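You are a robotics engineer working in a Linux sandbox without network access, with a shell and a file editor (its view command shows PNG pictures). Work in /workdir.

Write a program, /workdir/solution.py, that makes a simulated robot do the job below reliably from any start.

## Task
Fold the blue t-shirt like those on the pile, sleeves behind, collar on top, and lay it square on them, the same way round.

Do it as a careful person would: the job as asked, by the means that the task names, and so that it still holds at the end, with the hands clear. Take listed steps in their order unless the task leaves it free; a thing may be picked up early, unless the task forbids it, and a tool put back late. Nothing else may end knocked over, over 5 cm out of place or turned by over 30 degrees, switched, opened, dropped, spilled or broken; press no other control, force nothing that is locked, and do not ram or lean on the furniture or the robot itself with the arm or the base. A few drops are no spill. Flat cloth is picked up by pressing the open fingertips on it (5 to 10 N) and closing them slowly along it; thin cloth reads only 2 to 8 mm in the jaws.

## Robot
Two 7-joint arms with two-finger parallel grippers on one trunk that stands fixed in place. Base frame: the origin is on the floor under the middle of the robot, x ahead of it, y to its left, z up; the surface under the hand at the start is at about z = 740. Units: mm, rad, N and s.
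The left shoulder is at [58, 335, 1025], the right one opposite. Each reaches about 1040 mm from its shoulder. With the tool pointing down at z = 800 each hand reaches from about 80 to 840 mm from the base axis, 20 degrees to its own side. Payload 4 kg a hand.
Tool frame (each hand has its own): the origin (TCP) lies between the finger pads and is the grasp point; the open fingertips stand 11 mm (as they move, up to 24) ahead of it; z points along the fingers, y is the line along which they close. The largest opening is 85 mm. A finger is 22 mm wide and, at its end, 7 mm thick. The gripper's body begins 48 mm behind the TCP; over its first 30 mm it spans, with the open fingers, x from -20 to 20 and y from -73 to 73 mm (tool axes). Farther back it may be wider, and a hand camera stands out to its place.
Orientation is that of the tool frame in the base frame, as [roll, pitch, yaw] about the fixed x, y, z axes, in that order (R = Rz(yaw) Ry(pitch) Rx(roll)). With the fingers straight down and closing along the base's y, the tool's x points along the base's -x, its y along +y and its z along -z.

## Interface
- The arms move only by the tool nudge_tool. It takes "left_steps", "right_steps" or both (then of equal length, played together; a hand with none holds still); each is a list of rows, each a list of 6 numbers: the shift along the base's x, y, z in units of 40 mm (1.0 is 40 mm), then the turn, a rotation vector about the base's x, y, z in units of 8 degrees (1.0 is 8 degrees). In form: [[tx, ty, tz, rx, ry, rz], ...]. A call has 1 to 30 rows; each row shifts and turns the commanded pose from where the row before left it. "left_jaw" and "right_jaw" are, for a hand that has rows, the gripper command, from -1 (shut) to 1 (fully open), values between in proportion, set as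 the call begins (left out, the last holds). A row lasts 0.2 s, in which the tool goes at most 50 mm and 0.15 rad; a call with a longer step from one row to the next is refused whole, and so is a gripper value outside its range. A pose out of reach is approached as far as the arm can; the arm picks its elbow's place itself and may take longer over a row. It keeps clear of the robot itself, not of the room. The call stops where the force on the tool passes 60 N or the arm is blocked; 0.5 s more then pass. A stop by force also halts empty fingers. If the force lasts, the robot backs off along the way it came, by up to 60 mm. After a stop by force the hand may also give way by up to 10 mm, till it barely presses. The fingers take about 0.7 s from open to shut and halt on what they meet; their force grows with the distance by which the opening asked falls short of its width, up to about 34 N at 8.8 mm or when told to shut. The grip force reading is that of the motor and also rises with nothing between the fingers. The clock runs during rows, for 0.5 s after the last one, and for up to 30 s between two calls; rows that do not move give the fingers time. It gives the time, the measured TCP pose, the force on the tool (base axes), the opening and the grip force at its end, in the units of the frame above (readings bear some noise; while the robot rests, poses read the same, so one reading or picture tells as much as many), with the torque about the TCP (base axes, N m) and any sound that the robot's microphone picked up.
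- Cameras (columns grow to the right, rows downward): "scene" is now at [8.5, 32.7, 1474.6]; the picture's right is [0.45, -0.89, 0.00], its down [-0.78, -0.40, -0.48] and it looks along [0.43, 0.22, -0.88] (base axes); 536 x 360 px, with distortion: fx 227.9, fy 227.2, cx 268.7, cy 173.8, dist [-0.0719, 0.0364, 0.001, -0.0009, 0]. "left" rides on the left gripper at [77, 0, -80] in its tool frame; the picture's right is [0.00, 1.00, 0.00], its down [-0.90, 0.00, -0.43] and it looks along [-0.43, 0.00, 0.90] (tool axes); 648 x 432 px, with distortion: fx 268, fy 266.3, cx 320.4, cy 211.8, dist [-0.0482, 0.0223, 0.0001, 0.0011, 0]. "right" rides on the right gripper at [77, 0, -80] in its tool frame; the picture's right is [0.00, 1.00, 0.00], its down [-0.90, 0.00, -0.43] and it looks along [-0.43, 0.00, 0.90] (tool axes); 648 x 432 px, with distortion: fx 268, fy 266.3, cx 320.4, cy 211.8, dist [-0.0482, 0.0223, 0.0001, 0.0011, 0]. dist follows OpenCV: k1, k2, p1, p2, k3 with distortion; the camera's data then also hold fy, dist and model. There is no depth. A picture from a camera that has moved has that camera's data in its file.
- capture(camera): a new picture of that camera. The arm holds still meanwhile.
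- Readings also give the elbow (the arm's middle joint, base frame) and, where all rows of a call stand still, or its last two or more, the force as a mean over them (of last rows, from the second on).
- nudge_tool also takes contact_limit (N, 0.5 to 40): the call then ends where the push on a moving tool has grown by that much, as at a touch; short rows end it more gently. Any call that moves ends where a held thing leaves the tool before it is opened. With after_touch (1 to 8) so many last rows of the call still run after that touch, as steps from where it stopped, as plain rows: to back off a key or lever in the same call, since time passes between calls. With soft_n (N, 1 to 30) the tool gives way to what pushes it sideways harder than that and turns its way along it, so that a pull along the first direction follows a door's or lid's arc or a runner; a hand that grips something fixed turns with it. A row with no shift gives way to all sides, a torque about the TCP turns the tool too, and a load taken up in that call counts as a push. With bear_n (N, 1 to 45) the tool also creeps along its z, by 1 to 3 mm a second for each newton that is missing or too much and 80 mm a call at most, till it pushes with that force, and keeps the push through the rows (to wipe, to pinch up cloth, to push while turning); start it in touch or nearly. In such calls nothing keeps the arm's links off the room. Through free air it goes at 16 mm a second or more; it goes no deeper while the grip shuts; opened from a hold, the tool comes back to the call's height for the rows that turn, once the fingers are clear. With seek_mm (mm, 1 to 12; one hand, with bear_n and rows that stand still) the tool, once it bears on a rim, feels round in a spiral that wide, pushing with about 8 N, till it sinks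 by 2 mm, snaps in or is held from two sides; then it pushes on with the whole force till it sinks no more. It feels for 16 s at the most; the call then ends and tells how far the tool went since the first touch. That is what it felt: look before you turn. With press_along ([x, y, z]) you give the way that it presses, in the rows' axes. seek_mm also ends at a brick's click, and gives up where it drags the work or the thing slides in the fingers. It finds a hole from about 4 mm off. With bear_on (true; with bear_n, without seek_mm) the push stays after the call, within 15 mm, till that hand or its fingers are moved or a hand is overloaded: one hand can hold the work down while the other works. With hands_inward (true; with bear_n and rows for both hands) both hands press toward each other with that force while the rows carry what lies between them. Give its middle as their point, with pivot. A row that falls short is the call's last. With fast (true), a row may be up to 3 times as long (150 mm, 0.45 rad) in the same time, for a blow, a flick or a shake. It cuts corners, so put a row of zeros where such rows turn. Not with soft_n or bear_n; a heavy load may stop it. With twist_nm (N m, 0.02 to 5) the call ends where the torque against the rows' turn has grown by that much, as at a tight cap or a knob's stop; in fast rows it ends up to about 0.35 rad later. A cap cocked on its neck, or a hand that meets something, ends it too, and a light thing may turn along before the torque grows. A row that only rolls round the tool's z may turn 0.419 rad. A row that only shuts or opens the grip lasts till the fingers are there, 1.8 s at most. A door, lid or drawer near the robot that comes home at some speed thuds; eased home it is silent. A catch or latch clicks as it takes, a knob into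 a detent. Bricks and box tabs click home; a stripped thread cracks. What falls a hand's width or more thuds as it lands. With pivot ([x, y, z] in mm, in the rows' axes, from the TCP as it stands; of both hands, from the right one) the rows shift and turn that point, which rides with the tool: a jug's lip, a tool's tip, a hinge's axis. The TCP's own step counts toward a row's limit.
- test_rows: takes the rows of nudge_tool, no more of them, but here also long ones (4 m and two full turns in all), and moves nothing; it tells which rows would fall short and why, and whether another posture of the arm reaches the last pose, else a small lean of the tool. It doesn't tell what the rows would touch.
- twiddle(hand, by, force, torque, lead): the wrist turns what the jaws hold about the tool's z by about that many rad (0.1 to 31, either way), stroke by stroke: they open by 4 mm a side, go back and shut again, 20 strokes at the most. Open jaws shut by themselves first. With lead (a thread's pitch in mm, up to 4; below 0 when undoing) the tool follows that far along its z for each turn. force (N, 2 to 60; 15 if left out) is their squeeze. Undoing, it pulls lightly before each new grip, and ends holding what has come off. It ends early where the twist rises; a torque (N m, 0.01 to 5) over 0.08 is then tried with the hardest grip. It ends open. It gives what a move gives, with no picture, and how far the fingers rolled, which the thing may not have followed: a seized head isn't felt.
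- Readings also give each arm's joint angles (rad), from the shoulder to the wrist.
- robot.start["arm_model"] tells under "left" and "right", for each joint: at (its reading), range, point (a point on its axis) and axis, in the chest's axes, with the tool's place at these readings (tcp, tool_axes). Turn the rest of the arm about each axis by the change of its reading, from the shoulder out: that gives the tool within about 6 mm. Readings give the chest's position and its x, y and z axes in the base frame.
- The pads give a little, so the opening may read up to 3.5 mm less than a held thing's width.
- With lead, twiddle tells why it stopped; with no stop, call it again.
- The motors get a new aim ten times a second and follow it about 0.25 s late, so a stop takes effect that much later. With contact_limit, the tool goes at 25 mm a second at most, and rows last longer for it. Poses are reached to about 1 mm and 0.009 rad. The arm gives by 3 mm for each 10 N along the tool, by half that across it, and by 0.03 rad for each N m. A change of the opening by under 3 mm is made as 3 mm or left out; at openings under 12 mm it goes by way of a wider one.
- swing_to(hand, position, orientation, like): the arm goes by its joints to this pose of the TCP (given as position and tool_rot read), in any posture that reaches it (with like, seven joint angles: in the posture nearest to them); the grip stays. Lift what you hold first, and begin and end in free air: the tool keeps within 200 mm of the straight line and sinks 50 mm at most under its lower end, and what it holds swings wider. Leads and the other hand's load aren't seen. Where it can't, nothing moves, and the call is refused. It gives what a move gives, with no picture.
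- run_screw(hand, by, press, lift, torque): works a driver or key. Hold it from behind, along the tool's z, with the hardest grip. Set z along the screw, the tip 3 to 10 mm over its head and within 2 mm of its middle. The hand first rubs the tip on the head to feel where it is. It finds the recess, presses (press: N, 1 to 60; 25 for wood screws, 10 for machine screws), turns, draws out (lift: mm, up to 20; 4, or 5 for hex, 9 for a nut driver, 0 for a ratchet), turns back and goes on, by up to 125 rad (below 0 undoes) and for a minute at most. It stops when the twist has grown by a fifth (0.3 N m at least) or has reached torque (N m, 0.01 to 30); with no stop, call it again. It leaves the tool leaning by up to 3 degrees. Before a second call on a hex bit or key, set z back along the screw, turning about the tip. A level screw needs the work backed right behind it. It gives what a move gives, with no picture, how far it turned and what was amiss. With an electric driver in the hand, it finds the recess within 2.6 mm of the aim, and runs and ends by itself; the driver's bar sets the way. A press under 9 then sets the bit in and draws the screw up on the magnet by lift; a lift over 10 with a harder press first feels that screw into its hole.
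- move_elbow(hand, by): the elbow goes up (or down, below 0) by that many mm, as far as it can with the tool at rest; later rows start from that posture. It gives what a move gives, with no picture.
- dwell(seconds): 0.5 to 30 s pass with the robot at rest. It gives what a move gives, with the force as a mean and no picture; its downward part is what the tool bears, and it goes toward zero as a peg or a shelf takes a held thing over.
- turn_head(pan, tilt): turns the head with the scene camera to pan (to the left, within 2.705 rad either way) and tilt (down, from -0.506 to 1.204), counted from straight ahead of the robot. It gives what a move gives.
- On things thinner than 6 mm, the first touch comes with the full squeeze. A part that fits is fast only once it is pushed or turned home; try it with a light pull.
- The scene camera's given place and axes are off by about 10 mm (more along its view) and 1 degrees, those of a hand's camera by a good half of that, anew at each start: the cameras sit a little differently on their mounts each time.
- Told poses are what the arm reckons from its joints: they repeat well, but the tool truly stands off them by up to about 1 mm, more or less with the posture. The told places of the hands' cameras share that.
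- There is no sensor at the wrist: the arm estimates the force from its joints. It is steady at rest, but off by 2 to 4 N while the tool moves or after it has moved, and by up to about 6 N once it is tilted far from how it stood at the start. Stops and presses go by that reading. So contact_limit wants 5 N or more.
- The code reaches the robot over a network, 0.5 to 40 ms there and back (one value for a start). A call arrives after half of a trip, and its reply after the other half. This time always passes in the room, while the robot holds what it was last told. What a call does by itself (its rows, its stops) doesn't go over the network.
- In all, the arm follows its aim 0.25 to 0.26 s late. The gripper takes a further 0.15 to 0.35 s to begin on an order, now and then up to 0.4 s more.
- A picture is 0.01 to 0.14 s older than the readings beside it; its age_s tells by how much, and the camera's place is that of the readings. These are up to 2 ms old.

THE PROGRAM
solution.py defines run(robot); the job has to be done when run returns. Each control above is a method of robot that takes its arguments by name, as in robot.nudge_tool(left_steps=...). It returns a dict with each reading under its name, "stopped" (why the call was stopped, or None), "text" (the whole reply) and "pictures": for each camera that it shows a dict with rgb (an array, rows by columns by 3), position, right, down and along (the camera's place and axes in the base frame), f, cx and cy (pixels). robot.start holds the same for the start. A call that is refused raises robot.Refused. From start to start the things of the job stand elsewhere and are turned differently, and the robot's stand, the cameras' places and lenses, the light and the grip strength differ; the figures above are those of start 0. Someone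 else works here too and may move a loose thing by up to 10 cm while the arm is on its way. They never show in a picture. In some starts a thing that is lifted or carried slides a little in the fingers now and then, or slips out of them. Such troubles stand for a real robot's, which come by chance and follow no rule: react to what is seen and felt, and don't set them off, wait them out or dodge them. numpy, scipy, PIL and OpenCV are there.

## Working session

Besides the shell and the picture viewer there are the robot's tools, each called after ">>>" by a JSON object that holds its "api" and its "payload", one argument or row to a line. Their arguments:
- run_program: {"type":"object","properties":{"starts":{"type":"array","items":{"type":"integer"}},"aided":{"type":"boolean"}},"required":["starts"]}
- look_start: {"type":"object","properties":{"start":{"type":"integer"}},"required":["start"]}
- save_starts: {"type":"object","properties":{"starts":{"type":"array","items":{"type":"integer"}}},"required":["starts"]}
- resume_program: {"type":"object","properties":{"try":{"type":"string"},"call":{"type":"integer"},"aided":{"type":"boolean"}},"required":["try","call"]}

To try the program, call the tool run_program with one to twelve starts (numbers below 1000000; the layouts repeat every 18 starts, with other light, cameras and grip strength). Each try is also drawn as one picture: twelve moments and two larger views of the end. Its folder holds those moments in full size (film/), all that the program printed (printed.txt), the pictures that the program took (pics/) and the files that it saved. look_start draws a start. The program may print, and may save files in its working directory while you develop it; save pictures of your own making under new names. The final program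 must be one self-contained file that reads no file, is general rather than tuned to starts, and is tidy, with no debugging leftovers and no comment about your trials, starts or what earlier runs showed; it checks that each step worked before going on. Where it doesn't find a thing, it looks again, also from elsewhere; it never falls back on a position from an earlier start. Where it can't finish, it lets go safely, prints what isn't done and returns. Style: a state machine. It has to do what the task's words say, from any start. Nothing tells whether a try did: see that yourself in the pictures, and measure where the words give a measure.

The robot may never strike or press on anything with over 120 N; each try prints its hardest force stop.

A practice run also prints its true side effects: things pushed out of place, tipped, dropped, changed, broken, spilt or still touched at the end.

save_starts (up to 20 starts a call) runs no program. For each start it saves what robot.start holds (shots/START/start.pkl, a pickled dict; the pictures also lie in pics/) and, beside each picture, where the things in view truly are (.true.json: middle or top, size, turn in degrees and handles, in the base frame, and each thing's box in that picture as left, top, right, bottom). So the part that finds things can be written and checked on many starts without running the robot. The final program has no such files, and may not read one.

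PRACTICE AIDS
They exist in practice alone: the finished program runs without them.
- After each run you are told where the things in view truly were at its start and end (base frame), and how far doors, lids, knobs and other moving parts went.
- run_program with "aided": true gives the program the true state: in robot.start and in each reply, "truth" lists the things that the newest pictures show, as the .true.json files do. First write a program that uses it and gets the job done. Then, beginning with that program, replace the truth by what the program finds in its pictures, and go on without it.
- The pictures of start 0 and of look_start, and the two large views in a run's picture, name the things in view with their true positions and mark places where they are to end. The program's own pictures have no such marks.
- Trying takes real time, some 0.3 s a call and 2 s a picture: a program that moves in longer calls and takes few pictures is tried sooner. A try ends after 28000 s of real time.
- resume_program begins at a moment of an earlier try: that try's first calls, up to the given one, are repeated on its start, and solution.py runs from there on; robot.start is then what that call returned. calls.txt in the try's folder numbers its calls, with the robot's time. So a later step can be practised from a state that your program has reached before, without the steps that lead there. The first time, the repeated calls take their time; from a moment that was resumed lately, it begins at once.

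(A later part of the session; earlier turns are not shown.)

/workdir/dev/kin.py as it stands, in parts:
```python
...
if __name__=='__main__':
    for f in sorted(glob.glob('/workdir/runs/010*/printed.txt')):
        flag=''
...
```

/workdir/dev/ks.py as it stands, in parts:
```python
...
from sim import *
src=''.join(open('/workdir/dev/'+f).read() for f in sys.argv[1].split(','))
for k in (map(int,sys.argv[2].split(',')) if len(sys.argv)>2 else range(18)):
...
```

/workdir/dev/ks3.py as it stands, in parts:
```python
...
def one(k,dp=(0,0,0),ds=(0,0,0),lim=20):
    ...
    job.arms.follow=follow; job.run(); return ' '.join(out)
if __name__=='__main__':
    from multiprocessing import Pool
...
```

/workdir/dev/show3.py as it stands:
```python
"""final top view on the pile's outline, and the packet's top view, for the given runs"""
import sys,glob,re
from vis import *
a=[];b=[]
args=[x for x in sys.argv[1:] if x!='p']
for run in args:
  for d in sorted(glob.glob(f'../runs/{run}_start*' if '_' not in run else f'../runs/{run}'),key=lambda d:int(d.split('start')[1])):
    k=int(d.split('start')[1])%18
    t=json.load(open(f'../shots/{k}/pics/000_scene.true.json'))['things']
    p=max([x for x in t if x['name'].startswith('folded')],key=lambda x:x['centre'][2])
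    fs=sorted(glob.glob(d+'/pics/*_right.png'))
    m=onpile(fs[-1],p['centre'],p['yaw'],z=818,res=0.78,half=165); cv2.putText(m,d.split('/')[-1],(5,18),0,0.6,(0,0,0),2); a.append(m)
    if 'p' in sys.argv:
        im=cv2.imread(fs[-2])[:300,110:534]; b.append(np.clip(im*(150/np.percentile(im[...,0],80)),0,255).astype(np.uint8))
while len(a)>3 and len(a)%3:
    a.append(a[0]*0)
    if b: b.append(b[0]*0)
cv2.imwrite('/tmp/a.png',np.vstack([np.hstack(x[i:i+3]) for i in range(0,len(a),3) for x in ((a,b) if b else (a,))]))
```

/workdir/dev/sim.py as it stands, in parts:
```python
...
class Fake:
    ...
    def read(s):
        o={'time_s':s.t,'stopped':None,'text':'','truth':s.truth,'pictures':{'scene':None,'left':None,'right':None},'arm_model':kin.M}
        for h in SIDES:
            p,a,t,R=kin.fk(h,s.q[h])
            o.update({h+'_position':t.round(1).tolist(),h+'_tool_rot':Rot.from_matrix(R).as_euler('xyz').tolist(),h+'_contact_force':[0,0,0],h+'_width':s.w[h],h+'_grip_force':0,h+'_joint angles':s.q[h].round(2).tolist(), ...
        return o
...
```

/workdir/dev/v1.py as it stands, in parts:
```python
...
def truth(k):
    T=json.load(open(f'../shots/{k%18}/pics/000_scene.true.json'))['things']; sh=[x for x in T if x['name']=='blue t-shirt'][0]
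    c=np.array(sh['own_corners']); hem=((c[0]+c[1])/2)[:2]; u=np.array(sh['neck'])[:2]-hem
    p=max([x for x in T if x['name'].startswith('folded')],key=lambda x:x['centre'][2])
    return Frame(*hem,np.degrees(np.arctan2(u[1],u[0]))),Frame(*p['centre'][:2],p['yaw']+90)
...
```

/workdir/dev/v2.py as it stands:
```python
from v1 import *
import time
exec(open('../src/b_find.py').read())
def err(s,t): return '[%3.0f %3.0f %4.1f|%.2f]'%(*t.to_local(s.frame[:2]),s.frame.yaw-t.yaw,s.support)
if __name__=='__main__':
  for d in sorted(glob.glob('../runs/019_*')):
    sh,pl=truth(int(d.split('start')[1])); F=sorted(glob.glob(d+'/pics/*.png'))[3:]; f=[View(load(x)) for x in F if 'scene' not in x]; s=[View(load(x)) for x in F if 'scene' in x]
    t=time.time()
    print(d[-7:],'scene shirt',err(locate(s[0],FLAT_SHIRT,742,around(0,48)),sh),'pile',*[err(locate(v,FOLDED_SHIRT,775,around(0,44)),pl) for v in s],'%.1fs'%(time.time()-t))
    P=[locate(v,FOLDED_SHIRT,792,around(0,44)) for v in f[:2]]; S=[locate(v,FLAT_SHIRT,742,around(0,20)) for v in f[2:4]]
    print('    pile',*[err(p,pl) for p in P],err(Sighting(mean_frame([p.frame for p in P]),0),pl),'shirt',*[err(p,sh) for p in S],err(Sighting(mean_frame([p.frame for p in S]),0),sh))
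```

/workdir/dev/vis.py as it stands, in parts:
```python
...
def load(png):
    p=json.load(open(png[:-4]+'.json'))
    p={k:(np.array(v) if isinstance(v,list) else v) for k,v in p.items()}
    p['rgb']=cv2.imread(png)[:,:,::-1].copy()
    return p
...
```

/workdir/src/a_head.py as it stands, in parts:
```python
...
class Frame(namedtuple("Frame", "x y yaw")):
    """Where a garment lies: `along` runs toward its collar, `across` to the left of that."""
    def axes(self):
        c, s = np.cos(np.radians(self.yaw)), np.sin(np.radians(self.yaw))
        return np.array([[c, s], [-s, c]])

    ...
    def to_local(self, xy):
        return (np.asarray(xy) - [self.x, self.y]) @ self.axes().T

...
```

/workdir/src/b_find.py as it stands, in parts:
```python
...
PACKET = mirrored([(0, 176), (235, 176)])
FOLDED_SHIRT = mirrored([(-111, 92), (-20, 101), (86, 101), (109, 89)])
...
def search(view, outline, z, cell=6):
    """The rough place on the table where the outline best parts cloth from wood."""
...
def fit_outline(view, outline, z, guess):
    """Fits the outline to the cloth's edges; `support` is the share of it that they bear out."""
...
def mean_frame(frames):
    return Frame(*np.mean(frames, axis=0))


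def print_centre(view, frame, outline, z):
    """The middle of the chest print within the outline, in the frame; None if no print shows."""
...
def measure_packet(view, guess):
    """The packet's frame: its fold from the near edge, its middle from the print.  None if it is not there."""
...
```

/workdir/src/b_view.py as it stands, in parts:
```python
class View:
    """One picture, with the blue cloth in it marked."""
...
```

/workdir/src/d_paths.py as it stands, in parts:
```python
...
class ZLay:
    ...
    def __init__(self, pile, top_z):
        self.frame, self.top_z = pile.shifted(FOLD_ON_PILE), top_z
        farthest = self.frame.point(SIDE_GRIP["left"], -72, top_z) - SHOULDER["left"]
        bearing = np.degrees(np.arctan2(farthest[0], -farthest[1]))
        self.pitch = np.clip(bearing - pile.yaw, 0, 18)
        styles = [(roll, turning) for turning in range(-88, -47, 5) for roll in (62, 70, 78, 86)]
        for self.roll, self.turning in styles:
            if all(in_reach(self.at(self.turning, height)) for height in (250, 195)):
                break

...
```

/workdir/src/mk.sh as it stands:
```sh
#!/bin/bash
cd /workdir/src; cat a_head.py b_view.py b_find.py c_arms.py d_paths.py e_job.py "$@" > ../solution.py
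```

```bash
cd /workdir/dev; cat > /tmp/t2.py <<'EOF'
import sys; sys.path.insert(0,'/workdir/dev')
import ks3
from ks3 import *
from multiprocessing import Pool
base=ks3.src
def f(a):
    rolls,k,dp=a
    ks3.src=base.replace('(62, 70, 78, 86)',rolls)
    ns={}; exec(ks3.src,ns); z=ns['ZLay'](ns['Frame'](*np.add(truth(k)[1],dp)),802)
    return a,z.roll,z.turning,one(k,dp,lim=15)
if __name__=='__main__':
    jobs=[(r,k,dp) for r in ('(62, 70, 78)','(62, 68, 74)') for k in (5,6,8,11) for dp in ((0,0,0),(5,-5,1),(-5,5,-1),(5,-5,-1),(-5,-5,1))]
    with Pool(2) as p:
        for o in p.map(f,jobs): print(o)
EOF
python3 /tmp/t2.py; nproc
```

```text
(('(62, 70, 78)', 5, (0, 0, 0)), 70, -88, '')
(('(62, 70, 78)', 5, (5, -5, 1)), 70, -88, '')
(('(62, 70, 78)', 5, (-5, 5, -1)), 62, -88, '')
(('(62, 70, 78)', 5, (5, -5, -1)), 70, -88, '')
(('(62, 70, 78)', 5, (-5, -5, 1)), 70, -88, '')
(('(62, 70, 78)', 6, (0, 0, 0)), 78, -83, '')
(('(62, 70, 78)', 6, (5, -5, 1)), 78, -73, '')
(('(62, 70, 78)', 6, (-5, 5, -1)), 78, -88, '')
(('(62, 70, 78)', 6, (5, -5, -1)), 78, -78, '')
(('(62, 70, 78)', 6, (-5, -5, 1)), 78, -78, '')
(('(62, 70, 78)', 8, (0, 0, 0)), 78, -88, '')
(('(62, 70, 78)', 8, (5, -5, 1)), 78, -83, '')
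(('(62, 70, 78)', 8, (-5, 5, -1)), 78, -88, '')
(('(62, 70, 78)', 8, (5, -5, -1)), 78, -88, '')
(('(62, 70, 78)', 8, (-5, -5, 1)), 78, -88, '')
(('(62, 70, 78)', 11, (0, 0, 0)), 62, -88, '')
(('(62, 70, 78)', 11, (5, -5, 1)), 62, -88, '')
(('(62, 70, 78)', 11, (-5, 5, -1)), 62, -88, '')
(('(62, 70, 78)', 11, (5, -5, -1)), 62, -88, '')
(('(62, 70, 78)', 11, (-5, -5, 1)), 62, -88, '')
(('(62, 68, 74)', 5, (0, 0, 0)), 68, -88, '')
(('(62, 68, 74)', 5, (5, -5, 1)), 68, -88, '')
(('(62, 68, 74)', 5, (-5, 5, -1)), 62, -88, '')
(('(62, 68, 74)', 5, (5, -5, -1)), 68, -88, '')
(('(62, 68, 74)', 5, (-5, -5, 1)), 68, -88, '')
(('(62, 68, 74)', 6, (0, 0, 0)), 74, -73, '')
(('(62, 68, 74)', 6, (5, -5, 1)), 74, -68, '')
(('(62, 68, 74)', 6, (-5, 5, -1)), 74, -83, '')
(('(62, 68, 74)', 6, (5, -5, -1)), 74, -68, '')
(('(62, 68, 74)', 6, (-5, -5, 1)), 74, -68, '')
(('(62, 68, 74)', 8, (0, 0, 0)), 74, -83, '')
(('(62, 68, 74)', 8, (5, -5, 1)), 74, -73, '')
(('(62, 68, 74)', 8, (-5, 5, -1)), 74, -88, '')
(('(62, 68, 74)', 8, (5, -5, -1)), 74, -78, '')
(('(62, 68, 74)', 8, (-5, -5, 1)), 74, -78, '')
(('(62, 68, 74)', 11, (0, 0, 0)), 62, -88, '')
(('(62, 68, 74)', 11, (5, -5, 1)), 62, -88, '')
(('(62, 68, 74)', 11, (-5, 5, -1)), 62, -88, '')
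(('(62, 68, 74)', 11, (5, -5, -1)), 62, -88, '')
(('(62, 68, 74)', 11, (-5, -5, 1)), 62, -88, '')
2
```

```bash
cd /workdir/src; sed -i 's/(62, 70, 78, 86)/(62, 70, 78)/' d_paths.py; ./mk.sh x_dev.py; cd ../dev; python3 ks3.py | awk 'NF>1'; python3 -m pyflakes ../solution.py 2>&1 | head
```

```text
8 carry#19:l5=17
17 lay_on_pile#20:fore-fore=19
python3.13: No module named pyflakes
```

>>> {"api": "run_program", "payload": {
  "starts": [36,37,38,39,43,44,47,51,53],
  "aided": true
}}

```text
start 36: the program ran to its end; ended at 124 s after 62 calls; force stops 0; side effects: none; picture: runs/021_start36/film.png
truly, at the start (base frame, mm): blue t-shirt middle [476.0, 49.0, 742.0], its own corners (two of the hem, then the upper outer ends) [[195.0, 197.0, 742.0], [242.0, -165.0, 743.0], [637.0, -207.0, 742.0], [567.0, 338.0, 743.0]], the middle of its top edge [698.0, 78.0, 742.0], 100% lying open; folded blue t-shirt middle [412.0, -420.0, 792.0], turned -88.0 degrees; folded blue t-shirt middle [419.0, -424.0, 771.0], turned -87.0 degrees; folded blue t-shirt middle [421.0, -419.0, 750.0], turned -90.0 degrees
truly, at the end (base frame, mm): blue t-shirt middle [403.0, -413.0, 813.0], its own corners (two of the hem, then the upper outer ends) [[511.0, -354.0, 804.0], [536.0, -462.0, 805.0], [458.0, -370.0, 803.0], [421.0, -434.0, 808.0]], the middle of its top edge [524.0, -413.0, 807.0], 30% lying open; folded blue t-shirt middle [412.0, -420.0, 792.0], turned -88.0 degrees; folded blue t-shirt middle [419.0, -424.0, 771.0], turned -87.0 degrees; folded blue t-shirt middle [421.0, -419.0, 750.0], turned -90.0 degrees; cap carton middle [785.0, -570.0, 785.0], turned -94.0 degrees
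survey> measure_pile (216 14 7.0) (377 -398 -0.4)
pile> grip_across (413 -421 1.4) 803.5
grip_across>fold_across t=47 real=330 w=[3.7, 4.8]
shirt (219 15 7.4)
survey> grip_side (392 76 -23.4) (376 -398 -0.6)
grip_side>lay_on_pile t=83 real=752 w=[6.8, 6.1]
packet(390 82 -22.5) top 29.0 C [[4, -164, 13], [238, -159, 2], [228, 157, 2], [1, 148, 9]] own [[228, 157, 2], [238, -159, 2], [118, -209, 1], [123, 181, 1]] neck [237, 19, 8]
laid top 31.0 C [[-118, -90, 15], [115, -107, 11], [101, 117, 2], [-130, 111, 9]] own [[101, 63, 2], [122, -46, 3], [48, 48, 1], [9, -14, 6]] neck [112, 3, 5]
inspect>None t=124 real=1297 w=[30.3, 85.3]
end top 30.0 C [[-119, -93, 12], [115, -108, 11], [101, 117, 2], [-130, 111, 4]] own [[101, 63, 2], [122, -46, 3], [48, 48, 1], [9, -14, 6]] neck [112, 3, 5]

start 37: the program ran to its end; ended at 142 s after 62 calls; force stops 0; side effects: none; picture: runs/021_start37/film.png
truly, at the start (base frame, mm): blue t-shirt middle [499.0, -118.0, 742.0], its own corners (two of the hem, then the upper outer ends) [[240.0, 65.0, 742.0], [239.0, -300.0, 743.0], [625.0, -392.0, 743.0], [626.0, 156.0, 743.0]], the middle of its top edge [723.0, -118.0, 742.0], 100% lying open; folded blue t-shirt middle [386.0, -466.0, 792.0], turned -90.0 degrees; folded blue t-shirt middle [391.0, -471.0, 771.0], turned -88.0 degrees; folded blue t-shirt middle [394.0, -467.0, 750.0], turned -91.0 degrees
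truly, at the end (base frame, mm): blue t-shirt middle [382.0, -462.0, 814.0], its own corners (two of the hem, then the upper outer ends) [[489.0, -427.0, 804.0], [505.0, -500.0, 803.0], [427.0, -425.0, 803.0], [392.0, -489.0, 816.0]], the middle of its top edge [503.0, -456.0, 814.0], 28% lying open; folded blue t-shirt middle [386.0, -466.0, 792.0], turned -90.0 degrees; folded blue t-shirt middle [391.0, -471.0, 771.0], turned -88.0 degrees; folded blue t-shirt middle [394.0, -467.0, 750.0], turned -91.0 degrees
survey> measure_pile (239 -122 -0.3) (353 -445 -2.0)
pile> grip_across (385 -469 -0.2) 802.3
grip_across>fold_across t=59 real=388 w=[6.0, 8.5]
shirt (243 -119 0.3)
survey> grip_side (395 71 -21.7) (352 -445 -1.9)
grip_side>lay_on_pile t=99 real=892 w=[6.8, 8.1]
packet(390 72 -21.6) top 30.0 C [[53, -208, 8], [232, -154, 7], [228, 170, 2], [52, 209, 8]] own [[228, 170, 2], [232, -154, 7], [119, -184, 1], [123, 193, 1]] neck [236, 22, 10]
laid top 44.0 C [[-99, -91, 19], [123, -86, 7], [109, 105, 7], [-125, 102, 18]] own [[103, 39, 2], [119, -34, 1], [41, 41, 1], [6, -23, 14]] neck [117, 10, 12]
inspect>None t=142 real=1435 w=[30.0, 85.2]
end top 34.0 C [[-103, -95, 10], [123, -87, 7], [109, 105, 7], [-125, 106, 11]] own [[103, 39, 2], [119, -34, 1], [41, 41, 1], [6, -23, 14]] neck [117, 10, 12]

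start 38: the program ran to its end; ended at 142 s after 62 calls; force stops 0; side effects: none; picture: runs/021_start38/film.png
truly, at the start (base frame, mm): blue t-shirt middle [545.0, 147.0, 742.0], its own corners (two of the hem, then the upper outer ends) [[266.0, 299.0, 742.0], [307.0, -63.0, 743.0], [702.0, -111.0, 742.0], [640.0, 434.0, 743.0]], the middle of its top edge [768.0, 172.0, 742.0], 100% lying open; folded blue t-shirt middle [477.0, -385.0, 792.0], turned -98.0 degrees; folded blue t-shirt middle [478.0, -397.0, 771.0], turned -97.0 degrees
truly, at the end (base frame, mm): blue t-shirt middle [487.0, -382.0, 813.0], its own corners (two of the hem, then the upper outer ends) [[606.0, -365.0, 799.0], [595.0, -433.0, 800.0], [535.0, -347.0, 803.0], [490.0, -419.0, 813.0]], the middle of its top edge [605.0, -391.0, 807.0], 29% lying open; folded blue t-shirt middle [477.0, -385.0, 792.0], turned -98.0 degrees; folded blue t-shirt middle [478.0, -397.0, 771.0], turned -97.0 degrees; folded blue t-shirt middle [484.0, -394.0, 750.0], turned -100.0 degrees; cap carton middle [835.0, -470.0, 785.0], turned -94.0 degrees
survey> measure_pile (279 136 6.1) (438 -358 -9.2)
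pile> grip_across (476 -387 -8.8) 802.7
grip_across>fold_across t=58 real=384 w=[4.1, 3.2]
shirt (292 114 6.2)
survey> grip_side (379 78 -22.1) (437 -358 -9.2)
grip_side>lay_on_pile t=100 real=960 w=[6.5, 6.5]
packet(373 72 -22.3) top 26.0 C [[73, -207, 8], [245, -149, 9], [235, 169, 4], [46, 203, 8]] own [[235, 169, 4], [240, -145, 2], [135, -176, 1], [124, 202, 1]] neck [246, 28, 7]
laid top 44.0 C [[-84, -98, 10], [131, -104, 4], [131, 102, -15], [-102, 109, 19]] own [[125, 38, -3], [124, -31, -2], [52, 46, 1], [18, -32, 11]] neck [128, 12, 5]
inspect>None t=142 real=1484 w=[30.5, 85.3]
end top 38.0 C [[-84, -99, 8], [131, -104, 4], [131, 102, -15], [-110, 105, 12]] own [[125, 38, -3], [124, -31, -2], [52, 46, 1], [18, -32, 11]] neck [128, 12, 5]

start 39: the program ran to its end; ended at 124 s after 62 calls; force stops 0; side effects: none; picture: runs/021_start39/film.png
truly, at the start (base frame, mm): blue t-shirt middle [476.0, 85.0, 742.0], its own corners (two of the hem, then the upper outer ends) [[236.0, 293.0, 742.0], [199.0, -70.0, 743.0], [574.0, -200.0, 743.0], [630.0, 346.0, 743.0]], the middle of its top edge [699.0, 63.0, 742.0], 100% lying open; folded blue t-shirt middle [484.0, -431.0, 792.0], turned -77.0 degrees; folded blue t-shirt middle [491.0, -431.0, 771.0], turned -76.0 degrees; folded blue t-shirt middle [495.0, -424.0, 750.0], turned -78.0 degrees
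truly, at the end (base frame, mm): blue t-shirt middle [474.0, -429.0, 812.0], its own corners (two of the hem, then the upper outer ends) [[583.0, -368.0, 808.0], [609.0, -458.0, 804.0], [511.0, -390.0, 803.0], [491.0, -466.0, 810.0]], the middle of its top edge [583.0, -394.0, 814.0], 30% lying open; folded blue t-shirt middle [484.0, -431.0, 792.0], turned -77.0 degrees; folded blue t-shirt middle [491.0, -431.0, 771.0], turned -76.0 degrees; folded blue t-shirt middle [495.0, -424.0, 750.0], turned -78.0 degrees; cap carton middle [785.0, -520.0, 785.0], turned -94.0 degrees
survey> measure_pile (209 118 -5.6) (441 -402 11.1)
pile> grip_across (484 -433 12.6) 803.2
grip_across>fold_across t=43 real=263 w=[3.5, 3.5]
shirt (221 111 -5.6)
survey> grip_side (388 79 -21.8) (441 -402 10.5)
grip_side>lay_on_pile t=82 real=815 w=[6.7, 7.2]
packet(389 65 -21.7) top 30.0 C [[36, -195, 8], [237, -146, 2], [225, 161, 2], [2, 161, 11]] own [[215, 165, 2], [237, -146, 2], [105, -193, 1], [114, 180, 1]] neck [226, 30, 7]
laid top 43.0 C [[-107, -96, 17], [116, -108, 1], [118, 105, 17], [-123, 113, 19]] own [[111, 39, 6], [116, -54, 2], [36, 34, 1], [-1, -36, 8]] neck [105, 14, 12]
inspect>None t=124 real=1399 w=[30.4, 85.3]
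end top 31.0 C [[-108, -99, 8], [116, -108, 1], [118, 105, 16], [-124, 113, 16]] own [[111, 39, 6], [116, -54, 2], [36, 34, 1], [-1, -36, 8]] neck [105, 14, 12]

start 43: the program ran to its end; ended at 131 s after 62 calls; force stops 0; side effects: none; picture: runs/021_start43/film.png
truly, at the start (base frame, mm): blue t-shirt middle [481.0, 38.0, 742.0], its own corners (two of the hem, then the upper outer ends) [[222.0, 221.0, 742.0], [221.0, -144.0, 743.0], [607.0, -237.0, 743.0], [608.0, 312.0, 743.0]], the middle of its top edge [705.0, 38.0, 742.0], 100% lying open; folded blue t-shirt middle [393.0, -487.0, 792.0], turned -88.0 degrees; folded blue t-shirt middle [399.0, -490.0, 771.0], turned -87.0 degrees; folded blue t-shirt middle [403.0, -486.0, 750.0], turned -89.0 degrees
truly, at the end (base frame, mm): blue t-shirt middle [390.0, -482.0, 813.0], its own corners (two of the hem, then the upper outer ends) [[505.0, -438.0, 803.0], [519.0, -522.0, 802.0], [421.0, -436.0, 803.0], [409.0, -513.0, 815.0]], the middle of its top edge [510.0, -479.0, 809.0], 29% lying open; folded blue t-shirt middle [393.0, -487.0, 792.0], turned -88.0 degrees; folded blue t-shirt middle [399.0, -490.0, 771.0], turned -87.0 degrees; folded blue t-shirt middle [403.0, -486.0, 750.0], turned -89.0 degrees; cap carton middle [785.0, -570.0, 785.0], turned -94.0 degrees
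survey> measure_pile (247 53 0.2) (388 -441 0.2)
pile> grip_across (391 -489 1.9) 802.1
grip_across>fold_across t=46 real=281 w=[6.8, 4.4]
shirt (223 36 -0.0)
survey> grip_side (425 104 -22.3) (387 -440 0.2)
grip_side>lay_on_pile t=89 real=836 w=[7.7, 7.3]
packet(385 78 -22.0) top 30.0 C [[33, -193, 9], [244, -148, 2], [228, 168, 9], [39, 193, 6]] own [[228, 168, 9], [244, -148, 2], [110, -185, 1], [115, 200, 1]] neck [236, 24, 7]
laid top 35.0 C [[-111, -92, 6], [124, -101, 6], [116, 106, 7], [-108, 111, 26]] own [[114, 45, 1], [125, -38, 0], [30, 50, 1], [15, -27, 13]] neck [117, 4, 7]
inspect>None t=132 real=1390 w=[29.9, 84.7]
end top 28.0 C [[-111, -92, 5], [124, -101, 6], [116, 106, 7], [-108, 110, 20]] own [[114, 45, 1], [125, -39, 0], [30, 50, 1], [15, -27, 13]] neck [117, 4, 7]

start 44: the program ran to its end; ended at 126 s after 62 calls; force stops 0; side effects: none; picture: runs/021_start44/film.png
truly, at the start (base frame, mm): blue t-shirt middle [534.0, 68.0, 742.0], its own corners (two of the hem, then the upper outer ends) [[263.0, 233.0, 742.0], [287.0, -131.0, 743.0], [678.0, -198.0, 743.0], [643.0, 350.0, 743.0]], the middle of its top edge [758.0, 82.0, 742.0], 100% lying open; folded blue t-shirt middle [543.0, -484.0, 792.0], turned -66.0 degrees; folded blue t-shirt middle [549.0, -490.0, 771.0], turned -65.0 degrees; folded blue t-shirt middle [552.0, -482.0, 750.0], turned -68.0 degrees
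truly, at the end (base frame, mm): blue t-shirt middle [537.0, -481.0, 813.0], its own corners (two of the hem, then the upper outer ends) [[619.0, -387.0, 804.0], [662.0, -467.0, 804.0], [559.0, -420.0, 803.0], [558.0, -494.0, 807.0]], the middle of its top edge [652.0, -440.0, 808.0], 30% lying open; folded blue t-shirt middle [543.0, -484.0, 792.0], turned -66.0 degrees; folded blue t-shirt middle [549.0, -490.0, 771.0], turned -65.0 degrees; folded blue t-shirt middle [552.0, -482.0, 750.0], turned -68.0 degrees
survey> measure_pile (268 52 3.5) (496 -457 17.5)
pile> grip_across (544 -485 23.2) 804.1
grip_across>fold_across t=44 real=296 w=[4.8, 3.7]
shirt (272 52 3.9)
survey> grip_side (380 66 -21.2) (481 -447 20.3)
grip_side>lay_on_pile t=83 real=783 w=[7.6, 7.1]
packet(382 74 -20.6) top 29.0 C [[4, -164, 18], [233, -164, 2], [233, 154, 2], [10, 151, 3]] own [[233, 154, 2], [233, -164, 2], [118, -198, 1], [131, 183, 1]] neck [240, 14, 7]
laid top 34.0 C [[-116, -94, 11], [116, -102, 15], [113, 108, 5], [-116, 113, 33]] own [[109, 56, 1], [116, -33, 2], [41, 52, 1], [10, -15, 5]] neck [118, -3, 6]
inspect>None t=126 real=1339 w=[29.9, 85.1]
end top 28.0 C [[-118, -94, 16], [116, -103, 14], [112, 110, 4], [-117, 114, 24]] own [[109, 58, 2], [116, -33, 2], [41, 52, 1], [10, -15, 5]] neck [117, -4, 6]

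start 47: the program ran to its end; ended at 130 s after 62 calls; force stops 0; side effects: none; picture: runs/021_start47/film.png
truly, at the start (base frame, mm): blue t-shirt middle [500.0, -67.0, 742.0], its own corners (two of the hem, then the upper outer ends) [[257.0, 138.0, 742.0], [226.0, -226.0, 743.0], [603.0, -351.0, 743.0], [650.0, 196.0, 743.0]], the middle of its top edge [723.0, -86.0, 742.0], 100% lying open; folded blue t-shirt middle [405.0, -545.0, 792.0], turned -111.0 degrees; folded blue t-shirt middle [404.0, -554.0, 771.0], turned -110.0 degrees; folded blue t-shirt middle [412.0, -548.0, 750.0], turned -113.0 degrees
truly, at the end (base frame, mm): blue t-shirt middle [409.0, -543.0, 813.0], its own corners (two of the hem, then the upper outer ends) [[534.0, -544.0, 798.0], [497.0, -617.0, 804.0], [465.0, -524.0, 803.0], [404.0, -574.0, 820.0]], the middle of its top edge [521.0, -580.0, 809.0], 30% lying open; folded blue t-shirt middle [405.0, -545.0, 792.0], turned -111.0 degrees; folded blue t-shirt middle [404.0, -554.0, 771.0], turned -110.0 degrees; folded blue t-shirt middle [412.0, -548.0, 750.0], turned -113.0 degrees
survey> measure_pile (240 -58 -4.8) (363 -513 -22.8)
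pile> grip_across (405 -547 -22.2) 802.6
grip_across>fold_across t=50 real=352 w=[4.8, 3.6]
shirt (245 -48 -4.8)
survey> grip_side (395 95 -22.1) (362 -512 -22.6)
grip_side>lay_on_pile t=89 real=808 w=[6.9, 6.3]
packet(381 73 -22.7) top 28.0 C [[48, -197, 10], [238, -143, 2], [235, 165, 2], [41, 202, 8]] own [[235, 165, 2], [234, -131, 2], [122, -180, 1], [126, 185, 1]] neck [240, 28, 7]
laid top 43.0 C [[-104, -87, 10], [127, -103, -3], [126, 109, -7], [-113, 109, 25]] own [[120, 47, -4], [112, -34, 2], [48, 41, 1], [9, -27, 18]] neck [120, 9, 7]
inspect>None t=130 real=1415 w=[30.3, 85.2]
end top 35.0 C [[-96, -95, 16], [127, -103, -4], [125, 109, -7], [-113, 109, 20]] own [[120, 47, -4], [112, -34, 2], [48, 41, 1], [9, -27, 18]] neck [121, 9, 7]

start 51: the program ran to its end; ended at 131 s after 62 calls; force stops 0; side effects: none; picture: runs/021_start51/film.png
truly, at the start (base frame, mm): blue t-shirt middle [499.0, 147.0, 742.0], its own corners (two of the hem, then the upper outer ends) [[224.0, 305.0, 742.0], [257.0, -58.0, 743.0], [650.0, -115.0, 743.0], [600.0, 432.0, 743.0]], the middle of its top edge [722.0, 167.0, 742.0], 100% lying open; folded blue t-shirt middle [495.0, -353.0, 792.0], turned -107.0 degrees; folded blue t-shirt middle [496.0, -365.0, 771.0], turned -106.0 degrees; folded blue t-shirt middle [503.0, -359.0, 750.0], turned -109.0 degrees
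truly, at the end (base frame, mm): blue t-shirt middle [498.0, -350.0, 813.0], its own corners (two of the hem, then the upper outer ends) [[607.0, -344.0, 804.0], [591.0, -424.0, 804.0], [560.0, -333.0, 803.0], [497.0, -379.0, 818.0]], the middle of its top edge [608.0, -381.0, 809.0], 30% lying open; folded blue t-shirt middle [495.0, -353.0, 792.0], turned -107.0 degrees; folded blue t-shirt middle [496.0, -365.0, 771.0], turned -106.0 degrees; folded blue t-shirt middle [503.0, -359.0, 750.0], turned -109.0 degrees; cap carton middle [785.0, -470.0, 785.0], turned -94.0 degrees
survey> measure_pile (254 133 5.7) (490 -336 -17.8)
pile> grip_across (494 -356 -18.5) 803.0
grip_across>fold_across t=54 real=338 w=[6.1, 6.1]
shirt (247 122 5.0)
survey> grip_side (391 55 -21.7) (489 -335 -17.8)
grip_side>lay_on_pile t=92 real=809 w=[6.8, 6.5]
packet(384 74 -22.6) top 31.0 C [[18, -154, 13], [228, -154, 2], [248, 121, 14], [61, 210, 6]] own [[202, 155, 5], [228, -154, 2], [115, -191, 1], [124, 185, 1]] neck [237, 26, 7]
laid top 36.0 C [[-100, -92, 12], [124, -103, -10], [123, 99, 4], [-108, 114, 16]] own [[104, 41, 2], [113, -40, 2], [56, 38, 1], [10, -24, 16]] neck [116, 6, 7]
inspect>None t=131 real=1353 w=[30.4, 85.1]
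end top 36.0 C [[-102, -91, 19], [124, -103, -11], [123, 99, 5], [-108, 117, 8]] own [[104, 41, 2], [113, -40, 2], [56, 38, 1], [10, -24, 16]] neck [116, 6, 7]

start 53: the program ran to its end; ended at 125 s after 62 calls; force stops 0; side effects: none; picture: runs/021_start53/film.png
truly, at the start (base frame, mm): blue t-shirt middle [507.0, 124.0, 742.0], its own corners (two of the hem, then the upper outer ends) [[242.0, 299.0, 742.0], [253.0, -66.0, 743.0], [642.0, -146.0, 743.0], [626.0, 402.0, 743.0]], the middle of its top edge [731.0, 131.0, 742.0], 100% lying open; folded blue t-shirt middle [512.0, -338.0, 792.0], turned -64.0 degrees; folded blue t-shirt middle [518.0, -343.0, 771.0], turned -63.0 degrees; folded blue t-shirt middle [520.0, -335.0, 750.0], turned -66.0 degrees
truly, at the end (base frame, mm): blue t-shirt middle [511.0, -332.0, 813.0], its own corners (two of the hem, then the upper outer ends) [[593.0, -239.0, 803.0], [638.0, -311.0, 797.0], [528.0, -277.0, 803.0], [543.0, -350.0, 812.0]], the middle of its top edge [620.0, -278.0, 811.0], 30% lying open; folded blue t-shirt middle [512.0, -338.0, 792.0], turned -64.0 degrees; folded blue t-shirt middle [518.0, -343.0, 771.0], turned -63.0 degrees; folded blue t-shirt middle [520.0, -335.0, 750.0], turned -66.0 degrees; cap carton middle [835.0, -470.0, 785.0], turned -94.0 degrees
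survey> measure_pile (245 125 1.7) (473 -314 23.3)
pile> grip_across (512 -339 25.8) 803.2
grip_across>fold_across t=46 real=356 w=[3.9, 3.1]
shirt (250 115 2.1)
survey> grip_side (389 93 -21.9) (473 -314 23.3)
grip_side>lay_on_pile t=84 real=874 w=[6.6, 6.6]
packet(383 82 -21.1) top 29.0 C [[11, -156, 9], [229, -150, 3], [241, 164, 2], [10, 161, 13]] own [[241, 164, 2], [229, -150, 3], [108, -194, 2], [127, 201, 1]] neck [242, 22, 7]
laid top 34.0 C [[-109, -89, 25], [136, -92, 11], [113, 115, 6], [-118, 105, 27]] own [[116, 53, 1], [124, -31, -5], [41, 48, 1], [23, -24, 10]] neck [123, 7, 8]
inspect>None t=125 real=1404 w=[30.0, 85.0]
end top 29.0 C [[-110, -92, 15], [135, -93, 11], [113, 115, 6], [-118, 104, 21]] own [[116, 53, 1], [125, -31, -5], [41, 48, 1], [23, -24, 10]] neck [123, 7, 9]
```

```bash
cd /workdir/dev; python3 show3.py 021
```

```text
(no output)
```

View /tmp/a.png

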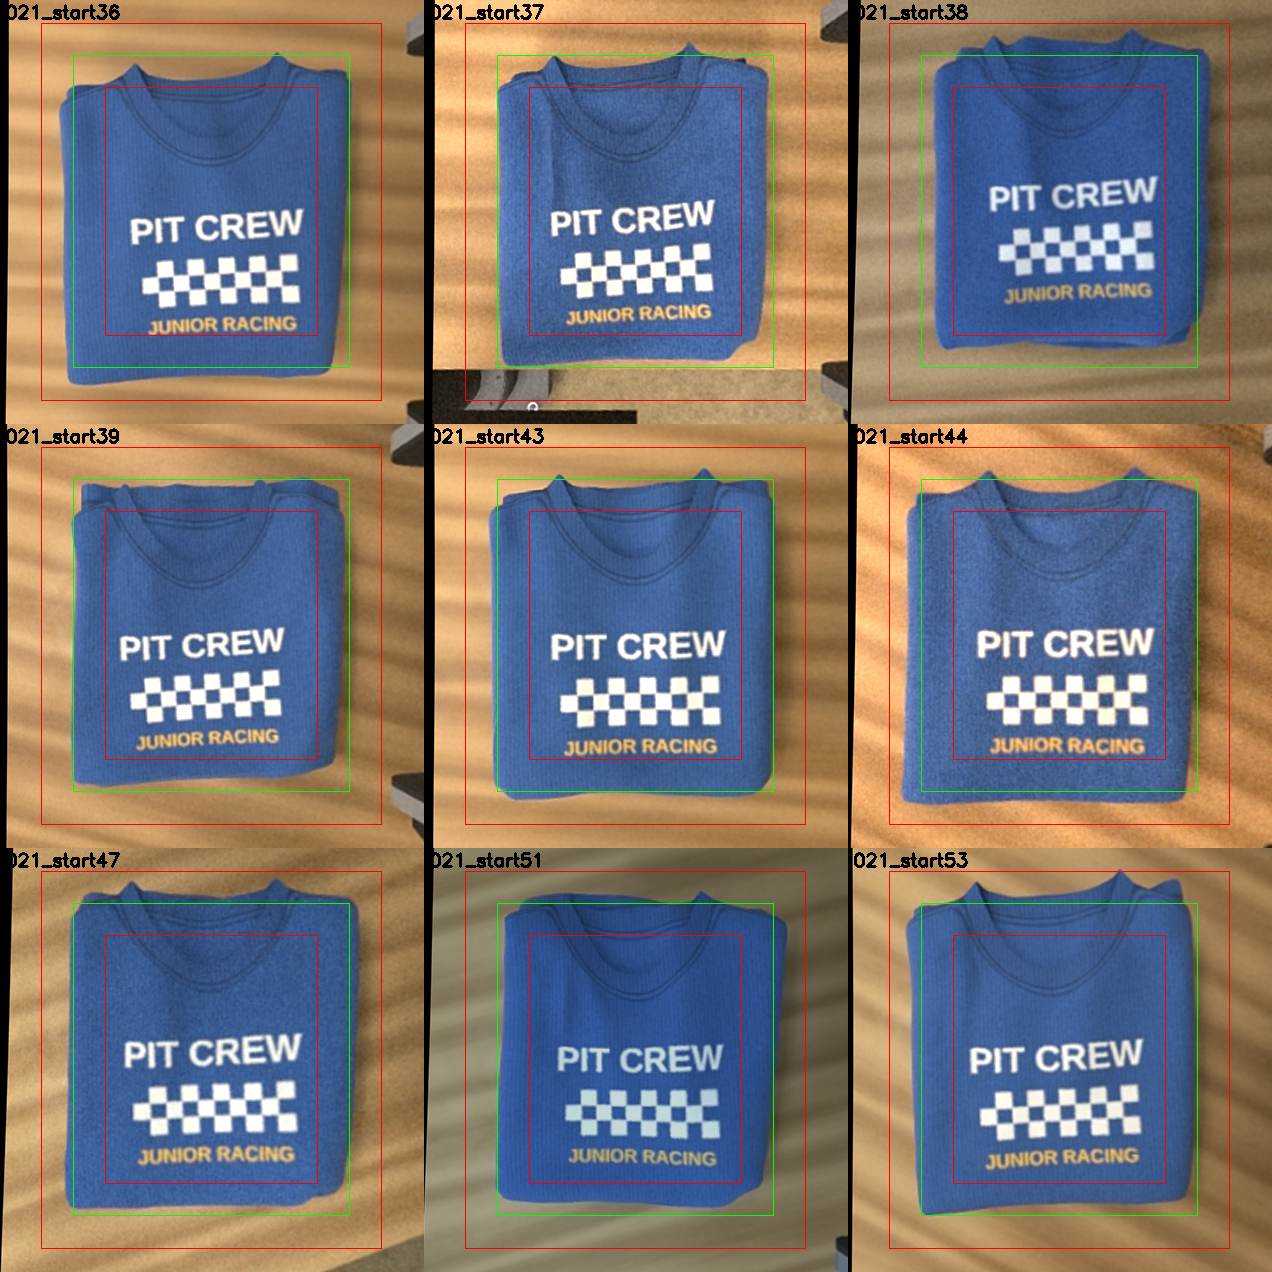

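```bash
cd /workdir/dev; ls ../runs/021_start38 ../runs/021_start38/pics; cat vis.py | head -40; sed -n 1,30p v4.py
```

```text
../runs/021_start38:
calls.txt
film
film.png
pics
printed.txt
solution.py

../runs/021_start38/pics:
000_left.json
000_left.png
000_right.json
000_right.png
000_scene.json
000_scene.png
005_scene.json
005_scene.png
007_right.json
007_right.png
012_right.json
012_right.png
015_right.json
015_right.png
019_left.json
019_left.png
020_right.json
020_right.png
022_scene.json
022_scene.png
039_scene.json
039_scene.png
041_right.json
041_right.png
045_scene.json
045_scene.png
051_scene.json
051_scene.png
053_scene.json
053_scene.png
063_scene.json
063_scene.png
075_right.json
075_right.png
078_scene.json
078_scene.png
import numpy as np, cv2, json, pickle
def load(png):
    p=json.load(open(png[:-4]+'.json'))
    p={k:(np.array(v) if isinstance(v,list) else v) for k,v in p.items()}
    p['rgb']=cv2.imread(png)[:,:,::-1].copy()
    return p
def project(p,P):
    d=np.asarray(P,float)-p['position']
    z=d@p['along']; x=d@p['right']/z; y=d@p['down']/z
    k1,k2,p1,p2,k3=p['dist']; r2=x*x+y*y
    s=1+k1*r2+k2*r2*r2+k3*r2**3
    xd=x*s+2*p1*x*y+p2*(r2+2*x*x); yd=y*s+p1*(r2+2*y*y)+2*p2*x*y
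    u=p['f']*xd+p['cx']; v=p['fy']*yd+p['cy']
    bad=(z<=1)|(r2>4)
    return np.where(bad,-1e4,u),np.where(bad,-1e4,v)
def top(p,z=742,x0=100,x1=950,y0=-800,y1=600,res=1.0,grid=True):
    xs=np.arange(x1,x0,-res); ys=np.arange(y1,y0,-res)
    X,Y=np.meshgrid(xs,ys,indexing='ij')
    u,v=project(p,np.stack([X,Y,np.full_like(X,z)],-1))
    im=cv2.remap(p['rgb'][:,:,::-1].copy(),u.astype(np.float32),v.astype(np.float32),cv2.INTER_CUBIC)
    if grid:
        for x in range(int(np.ceil(x0/100))*100,int(x1)+1,100):
            r=int((x1-x)/res); cv2.line(im,(0,r),(im.shape[1],r),(0,200,200),1); cv2.putText(im,str(x),(2,r-2),0,0.4,(0,255,255),1)
        for y in range(int(np.ceil(y0/100))*100,int(y1)+1,100):
            c=int((y1-y)/res); cv2.line(im,(c,0),(c,im.shape[0]),(0,200,200),1); cv2.putText(im,str(y),(c+2,12),0,0.4,(0,255,255),1)
    return im
def onpile(png,c,yaw,z=820,res=0.5,half=190,size=(244,215)):
    """view in the pile's frame with its outline and the +-25 mm band"""
    p=load(png); a=np.radians(yaw+90); u=np.array([np.cos(a),np.sin(a)]); v=np.array([-u[1],u[0]])
    g=np.arange(half,-half,-res); A,C=np.meshgrid(g,g,indexing='ij')
    P=np.dstack([c[0]+A*u[0]+C*v[0],c[1]+A*u[1]+C*v[1],np.full_like(A,z)])
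    U,V=project(p,P); im=cv2.remap(p['rgb'][:,:,::-1].copy(),U.astype(np.float32),V.astype(np.float32),cv2.INTER_CUBIC)
    im=np.clip(im*(120/max(40,np.median(im[...,0][len(g)//3:-len(g)//3,len(g)//3:-len(g)//3]))*1.25),0,255).astype(np.uint8)
    for d,col in ((0,(0,255,0)),(25,(0,0,255)),(-25,(0,0,255))):
        cv2.rectangle(im,(int((half-size[1]/2-d)/res),int((half-size[0]/2-d)/res)),(int((half+size[1]/2+d)/res),int((half+size[0]/2+d)/res)),col,1)
    return im
from v2 import *
for d in sorted(glob.glob('../runs/020_*'))+sorted(glob.glob('../runs/019_*')):
    sh,pl=truth(int(d.split('start')[1])); F=sorted(glob.glob(d+'/pics/*.png'))[3:]; s=[View(load(x)) for x in F if 'scene' in x]
    p=locate(s[0],FOLDED_SHIRT,775).frame; t=time.time()
    r=[track_pile(v,s[0],p,800) for v in s[1:]]
    print(d[-11:],[None if x is None else np.round(np.subtract(x,p)).astype(int).tolist() for x in r],'%.2f'%((time.time()-t)/len(r)))
    if '020' in d:
        R=[View(load(x)) for x in F if 'right' in x]; f=fit_outline(R[1],FOLDED_SHIRT,792,pl).frame; print('   ',faults_on_pile(R[-1],f,818))
```

View /workdir/runs/021_start38/film.png

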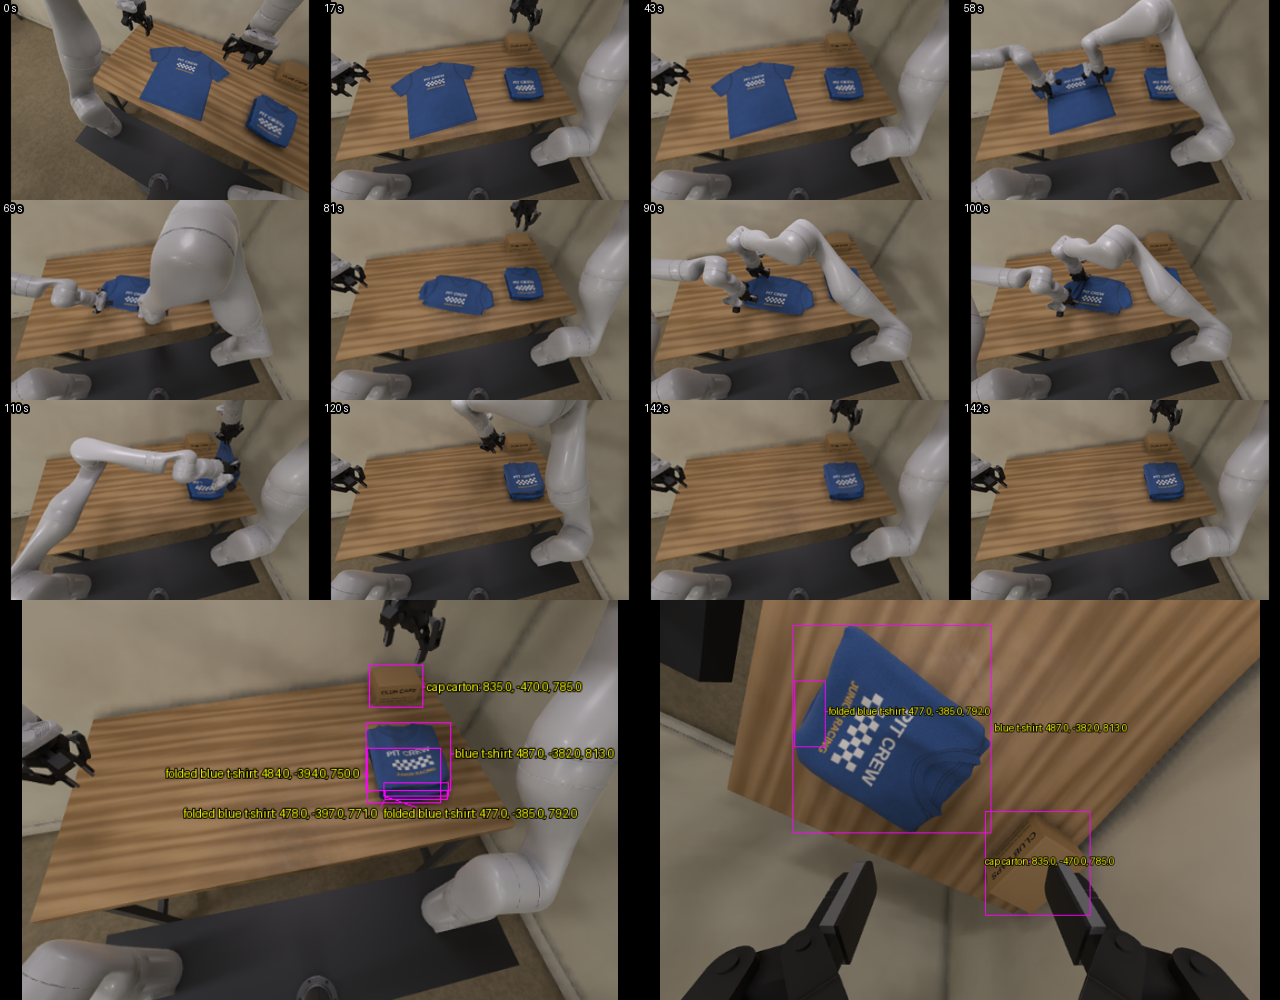

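```bash
cd /workdir/dev; cat v2.py | head -12; cat > v5.py <<'EOF'
from v2 import *
import re,sys
for d in sorted(glob.glob('../runs/021_*'))+sorted(glob.glob('../runs/020_*')):
    k=int(d.split('start')[1]); sh,pl=truth(k%18); R=[View(load(x)) for x in sorted(glob.glob(d+'/pics/*_right.png'))[1:]]
    if len(R)!=6: print(d,len(R)); continue
    f=[fit_outline(v,FOLDED_SHIRT,793,pl).frame for v in R[1:3]]; m=mean_frame(f)
    off=R[1].axes@np.append(np.subtract(m,f[0])[:2],0)
    txt=open(d+'/printed.txt').read(); p=Frame(*map(float,re.search(r'packet\((.*?)\)',txt).group(1).split()))
    neck=np.array(eval(re.search(r'packet.*neck (\[.*?\])',txt).group(1)))[:2]
    end=np.array(eval(re.search(r'end.*neck (\[.*?\])',txt).group(1)))[:2]
    c=(off@R[4].axes)[:2]; cl=c@p.axes().T
    a=measure_packet(R[4],p); ch=print_centre(R[4],a,PACKET,746)
    print(k,'off',off.round(1),'corr',cl.round(1),'neck',neck,'->',(neck-cl).round(),'end',end,'->',(end-cl).round(),'print',ch.round(1), 'pile err',pl.to_local(m[:2]).round(1))
EOF
python3 v5.py
```

```text
from v1 import *
import time
exec(open('../src/b_find.py').read())
def err(s,t): return '[%3.0f %3.0f %4.1f|%.2f]'%(*t.to_local(s.frame[:2]),s.frame.yaw-t.yaw,s.support)
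if __name__=='__main__':
  for d in sorted(glob.glob('../runs/019_*')):
    sh,pl=truth(int(d.split('start')[1])); F=sorted(glob.glob(d+'/pics/*.png'))[3:]; f=[View(load(x)) for x in F if 'scene' not in x]; s=[View(load(x)) for x in F if 'scene' in x]
    t=time.time()
    print(d[-7:],'scene shirt',err(locate(s[0],FLAT_SHIRT,742,around(0,48)),sh),'pile',*[err(locate(v,FOLDED_SHIRT,775,around(0,44)),pl) for v in s],'%.1fs'%(time.time()-t))
    P=[locate(v,FOLDED_SHIRT,792,around(0,44)) for v in f[:2]]; S=[locate(v,FLAT_SHIRT,742,around(0,20)) for v in f[2:4]]
    print('    pile',*[err(p,pl) for p in P],err(Sighting(mean_frame([p.frame for p in P]),0),pl),'shirt',*[err(p,sh) for p in S],err(Sighting(mean_frame([p.frame for p in S]),0),sh))
36 off [5.6 0.8 0.2] corr [-1.  -5.5] neck [237  19] -> [238.  25.] end [112   3] -> [113.   9.] print [79.6  0.8] pile err [ 0.5 -1.5]
37 off [-1.1 -1.1 -0.3] corr [1.2 1.1] neck [236  22] -> [235.  21.] end [117  10] -> [116.   9.] print [73.3  0.5] pile err [-0.7 -2.7]
38 off [ -2.  -12.1  -2.9] corr [12.4  2.1] neck [246  28] -> [234.  26.] end [128  12] -> [116.  10.] print [77.7  0.1] pile err [-0.8 -2.6]
39 off [-5.3 -0.  -0. ] corr [0.  5.3] neck [226  30] -> [226.  25.] end [105  14] -> [105.   9.] print [70.5  0. ] pile err [-0.7 -1.8]
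43 off [ 4.4 -2.1 -0.5] corr [ 2.1 -4.4] neck [236  24] -> [234.  28.] end [117   4] -> [115.   8.] print [75.7  1.9] pile err [-1.6 -2. ]
44 off [6.7 2.2 0.6] corr [-2.4 -6.7] neck [240  14] -> [242.  21.] end [117  -4] -> [119.   3.] print [84.2 -0.3] pile err [ 0.3 -1.8]
47 off [-2.2 -3.8 -0.9] corr [3.9 2.2] neck [240  28] -> [236.  26.] end [121   9] -> [117.   7.] print [79.2 -0.3] pile err [ 0.4 -2.2]
51 off [-2.7 -4.5 -1.1] corr [4.6 2.8] neck [237  26] -> [232.  23.] end [116   6] -> [111.   3.] print [75.9  0. ] pile err [ 0.1 -2.9]
53 off [-1.9 -1.3 -0.3] corr [1.4 1.8] neck [242  22] -> [241.  20.] end [123   7] -> [122.   5.] print [75.8  0.3] pile err [-0.4 -1.4]
23 off [7.7 3.6 0.9] corr [-3.7 -7.8] neck [235  18] -> [239.  26.] end [116  -2] -> [120.   6.] print [80.9  1.1] pile err [-0.3 -1.8]
../runs/020_start24 9
34 off [ 1.8 -1.7 -0.4] corr [ 1.7 -1.8] neck [227  24] -> [225.  26.] end [112   5] -> [110.   7.] print [71.8  1.4] pile err [-0.6 -1.3]
```

>>> {"api": "save_starts", "payload": {
  "starts": [1000,1001,1002,1003,1004,1005,1006,1007,1008,1009,1010,1011,1012,1013,1014,1015,1016,1017,1018,1019]
}}

```text
shots/1000: start.pkl, pics/000_scene.true.json, pics/000_right.true.json, pics/000_left.true.json
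shots/1001: start.pkl, pics/000_scene.true.json, pics/000_right.true.json, pics/000_left.true.json
shots/1002: start.pkl, pics/000_scene.true.json, pics/000_right.true.json, pics/000_left.true.json
shots/1003: start.pkl, pics/000_scene.true.json, pics/000_right.true.json, pics/000_left.true.json
shots/1004: start.pkl, pics/000_scene.true.json, pics/000_right.true.json, pics/000_left.true.json
shots/1005: start.pkl, pics/000_scene.true.json, pics/000_right.true.json, pics/000_left.true.json
shots/1006: start.pkl, pics/000_scene.true.json, pics/000_right.true.json, pics/000_left.true.json
shots/1007: start.pkl, pics/000_scene.true.json, pics/000_right.true.json, pics/000_left.true.json
shots/1008: start.pkl, pics/000_scene.true.json, pics/000_right.true.json, pics/000_left.true.json
shots/1009: start.pkl, pics/000_scene.true.json, pics/000_right.true.json, pics/000_left.true.json
shots/1010: start.pkl, pics/000_scene.true.json, pics/000_right.true.json, pics/000_left.true.json
shots/1011: start.pkl, pics/000_scene.true.json, pics/000_right.true.json, pics/000_left.true.json
shots/1012: start.pkl, pics/000_scene.true.json, pics/000_right.true.json, pics/000_left.true.json
shots/1013: start.pkl, pics/000_scene.true.json, pics/000_right.true.json, pics/000_left.true.json
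shots/1014: start.pkl, pics/000_scene.true.json, pics/000_right.true.json, pics/000_left.true.json
shots/1015: start.pkl, pics/000_scene.true.json, pics/000_right.true.json, pics/000_left.true.json
shots/1016: start.pkl, pics/000_scene.true.json, pics/000_right.true.json, pics/000_left.true.json
shots/1017: start.pkl, pics/000_scene.true.json, pics/000_right.true.json, pics/000_left.true.json
shots/1018: start.pkl, pics/000_scene.true.json, pics/000_right.true.json, pics/000_left.true.json
shots/1019: start.pkl, pics/000_scene.true.json, pics/000_right.true.json, pics/000_left.true.json
```

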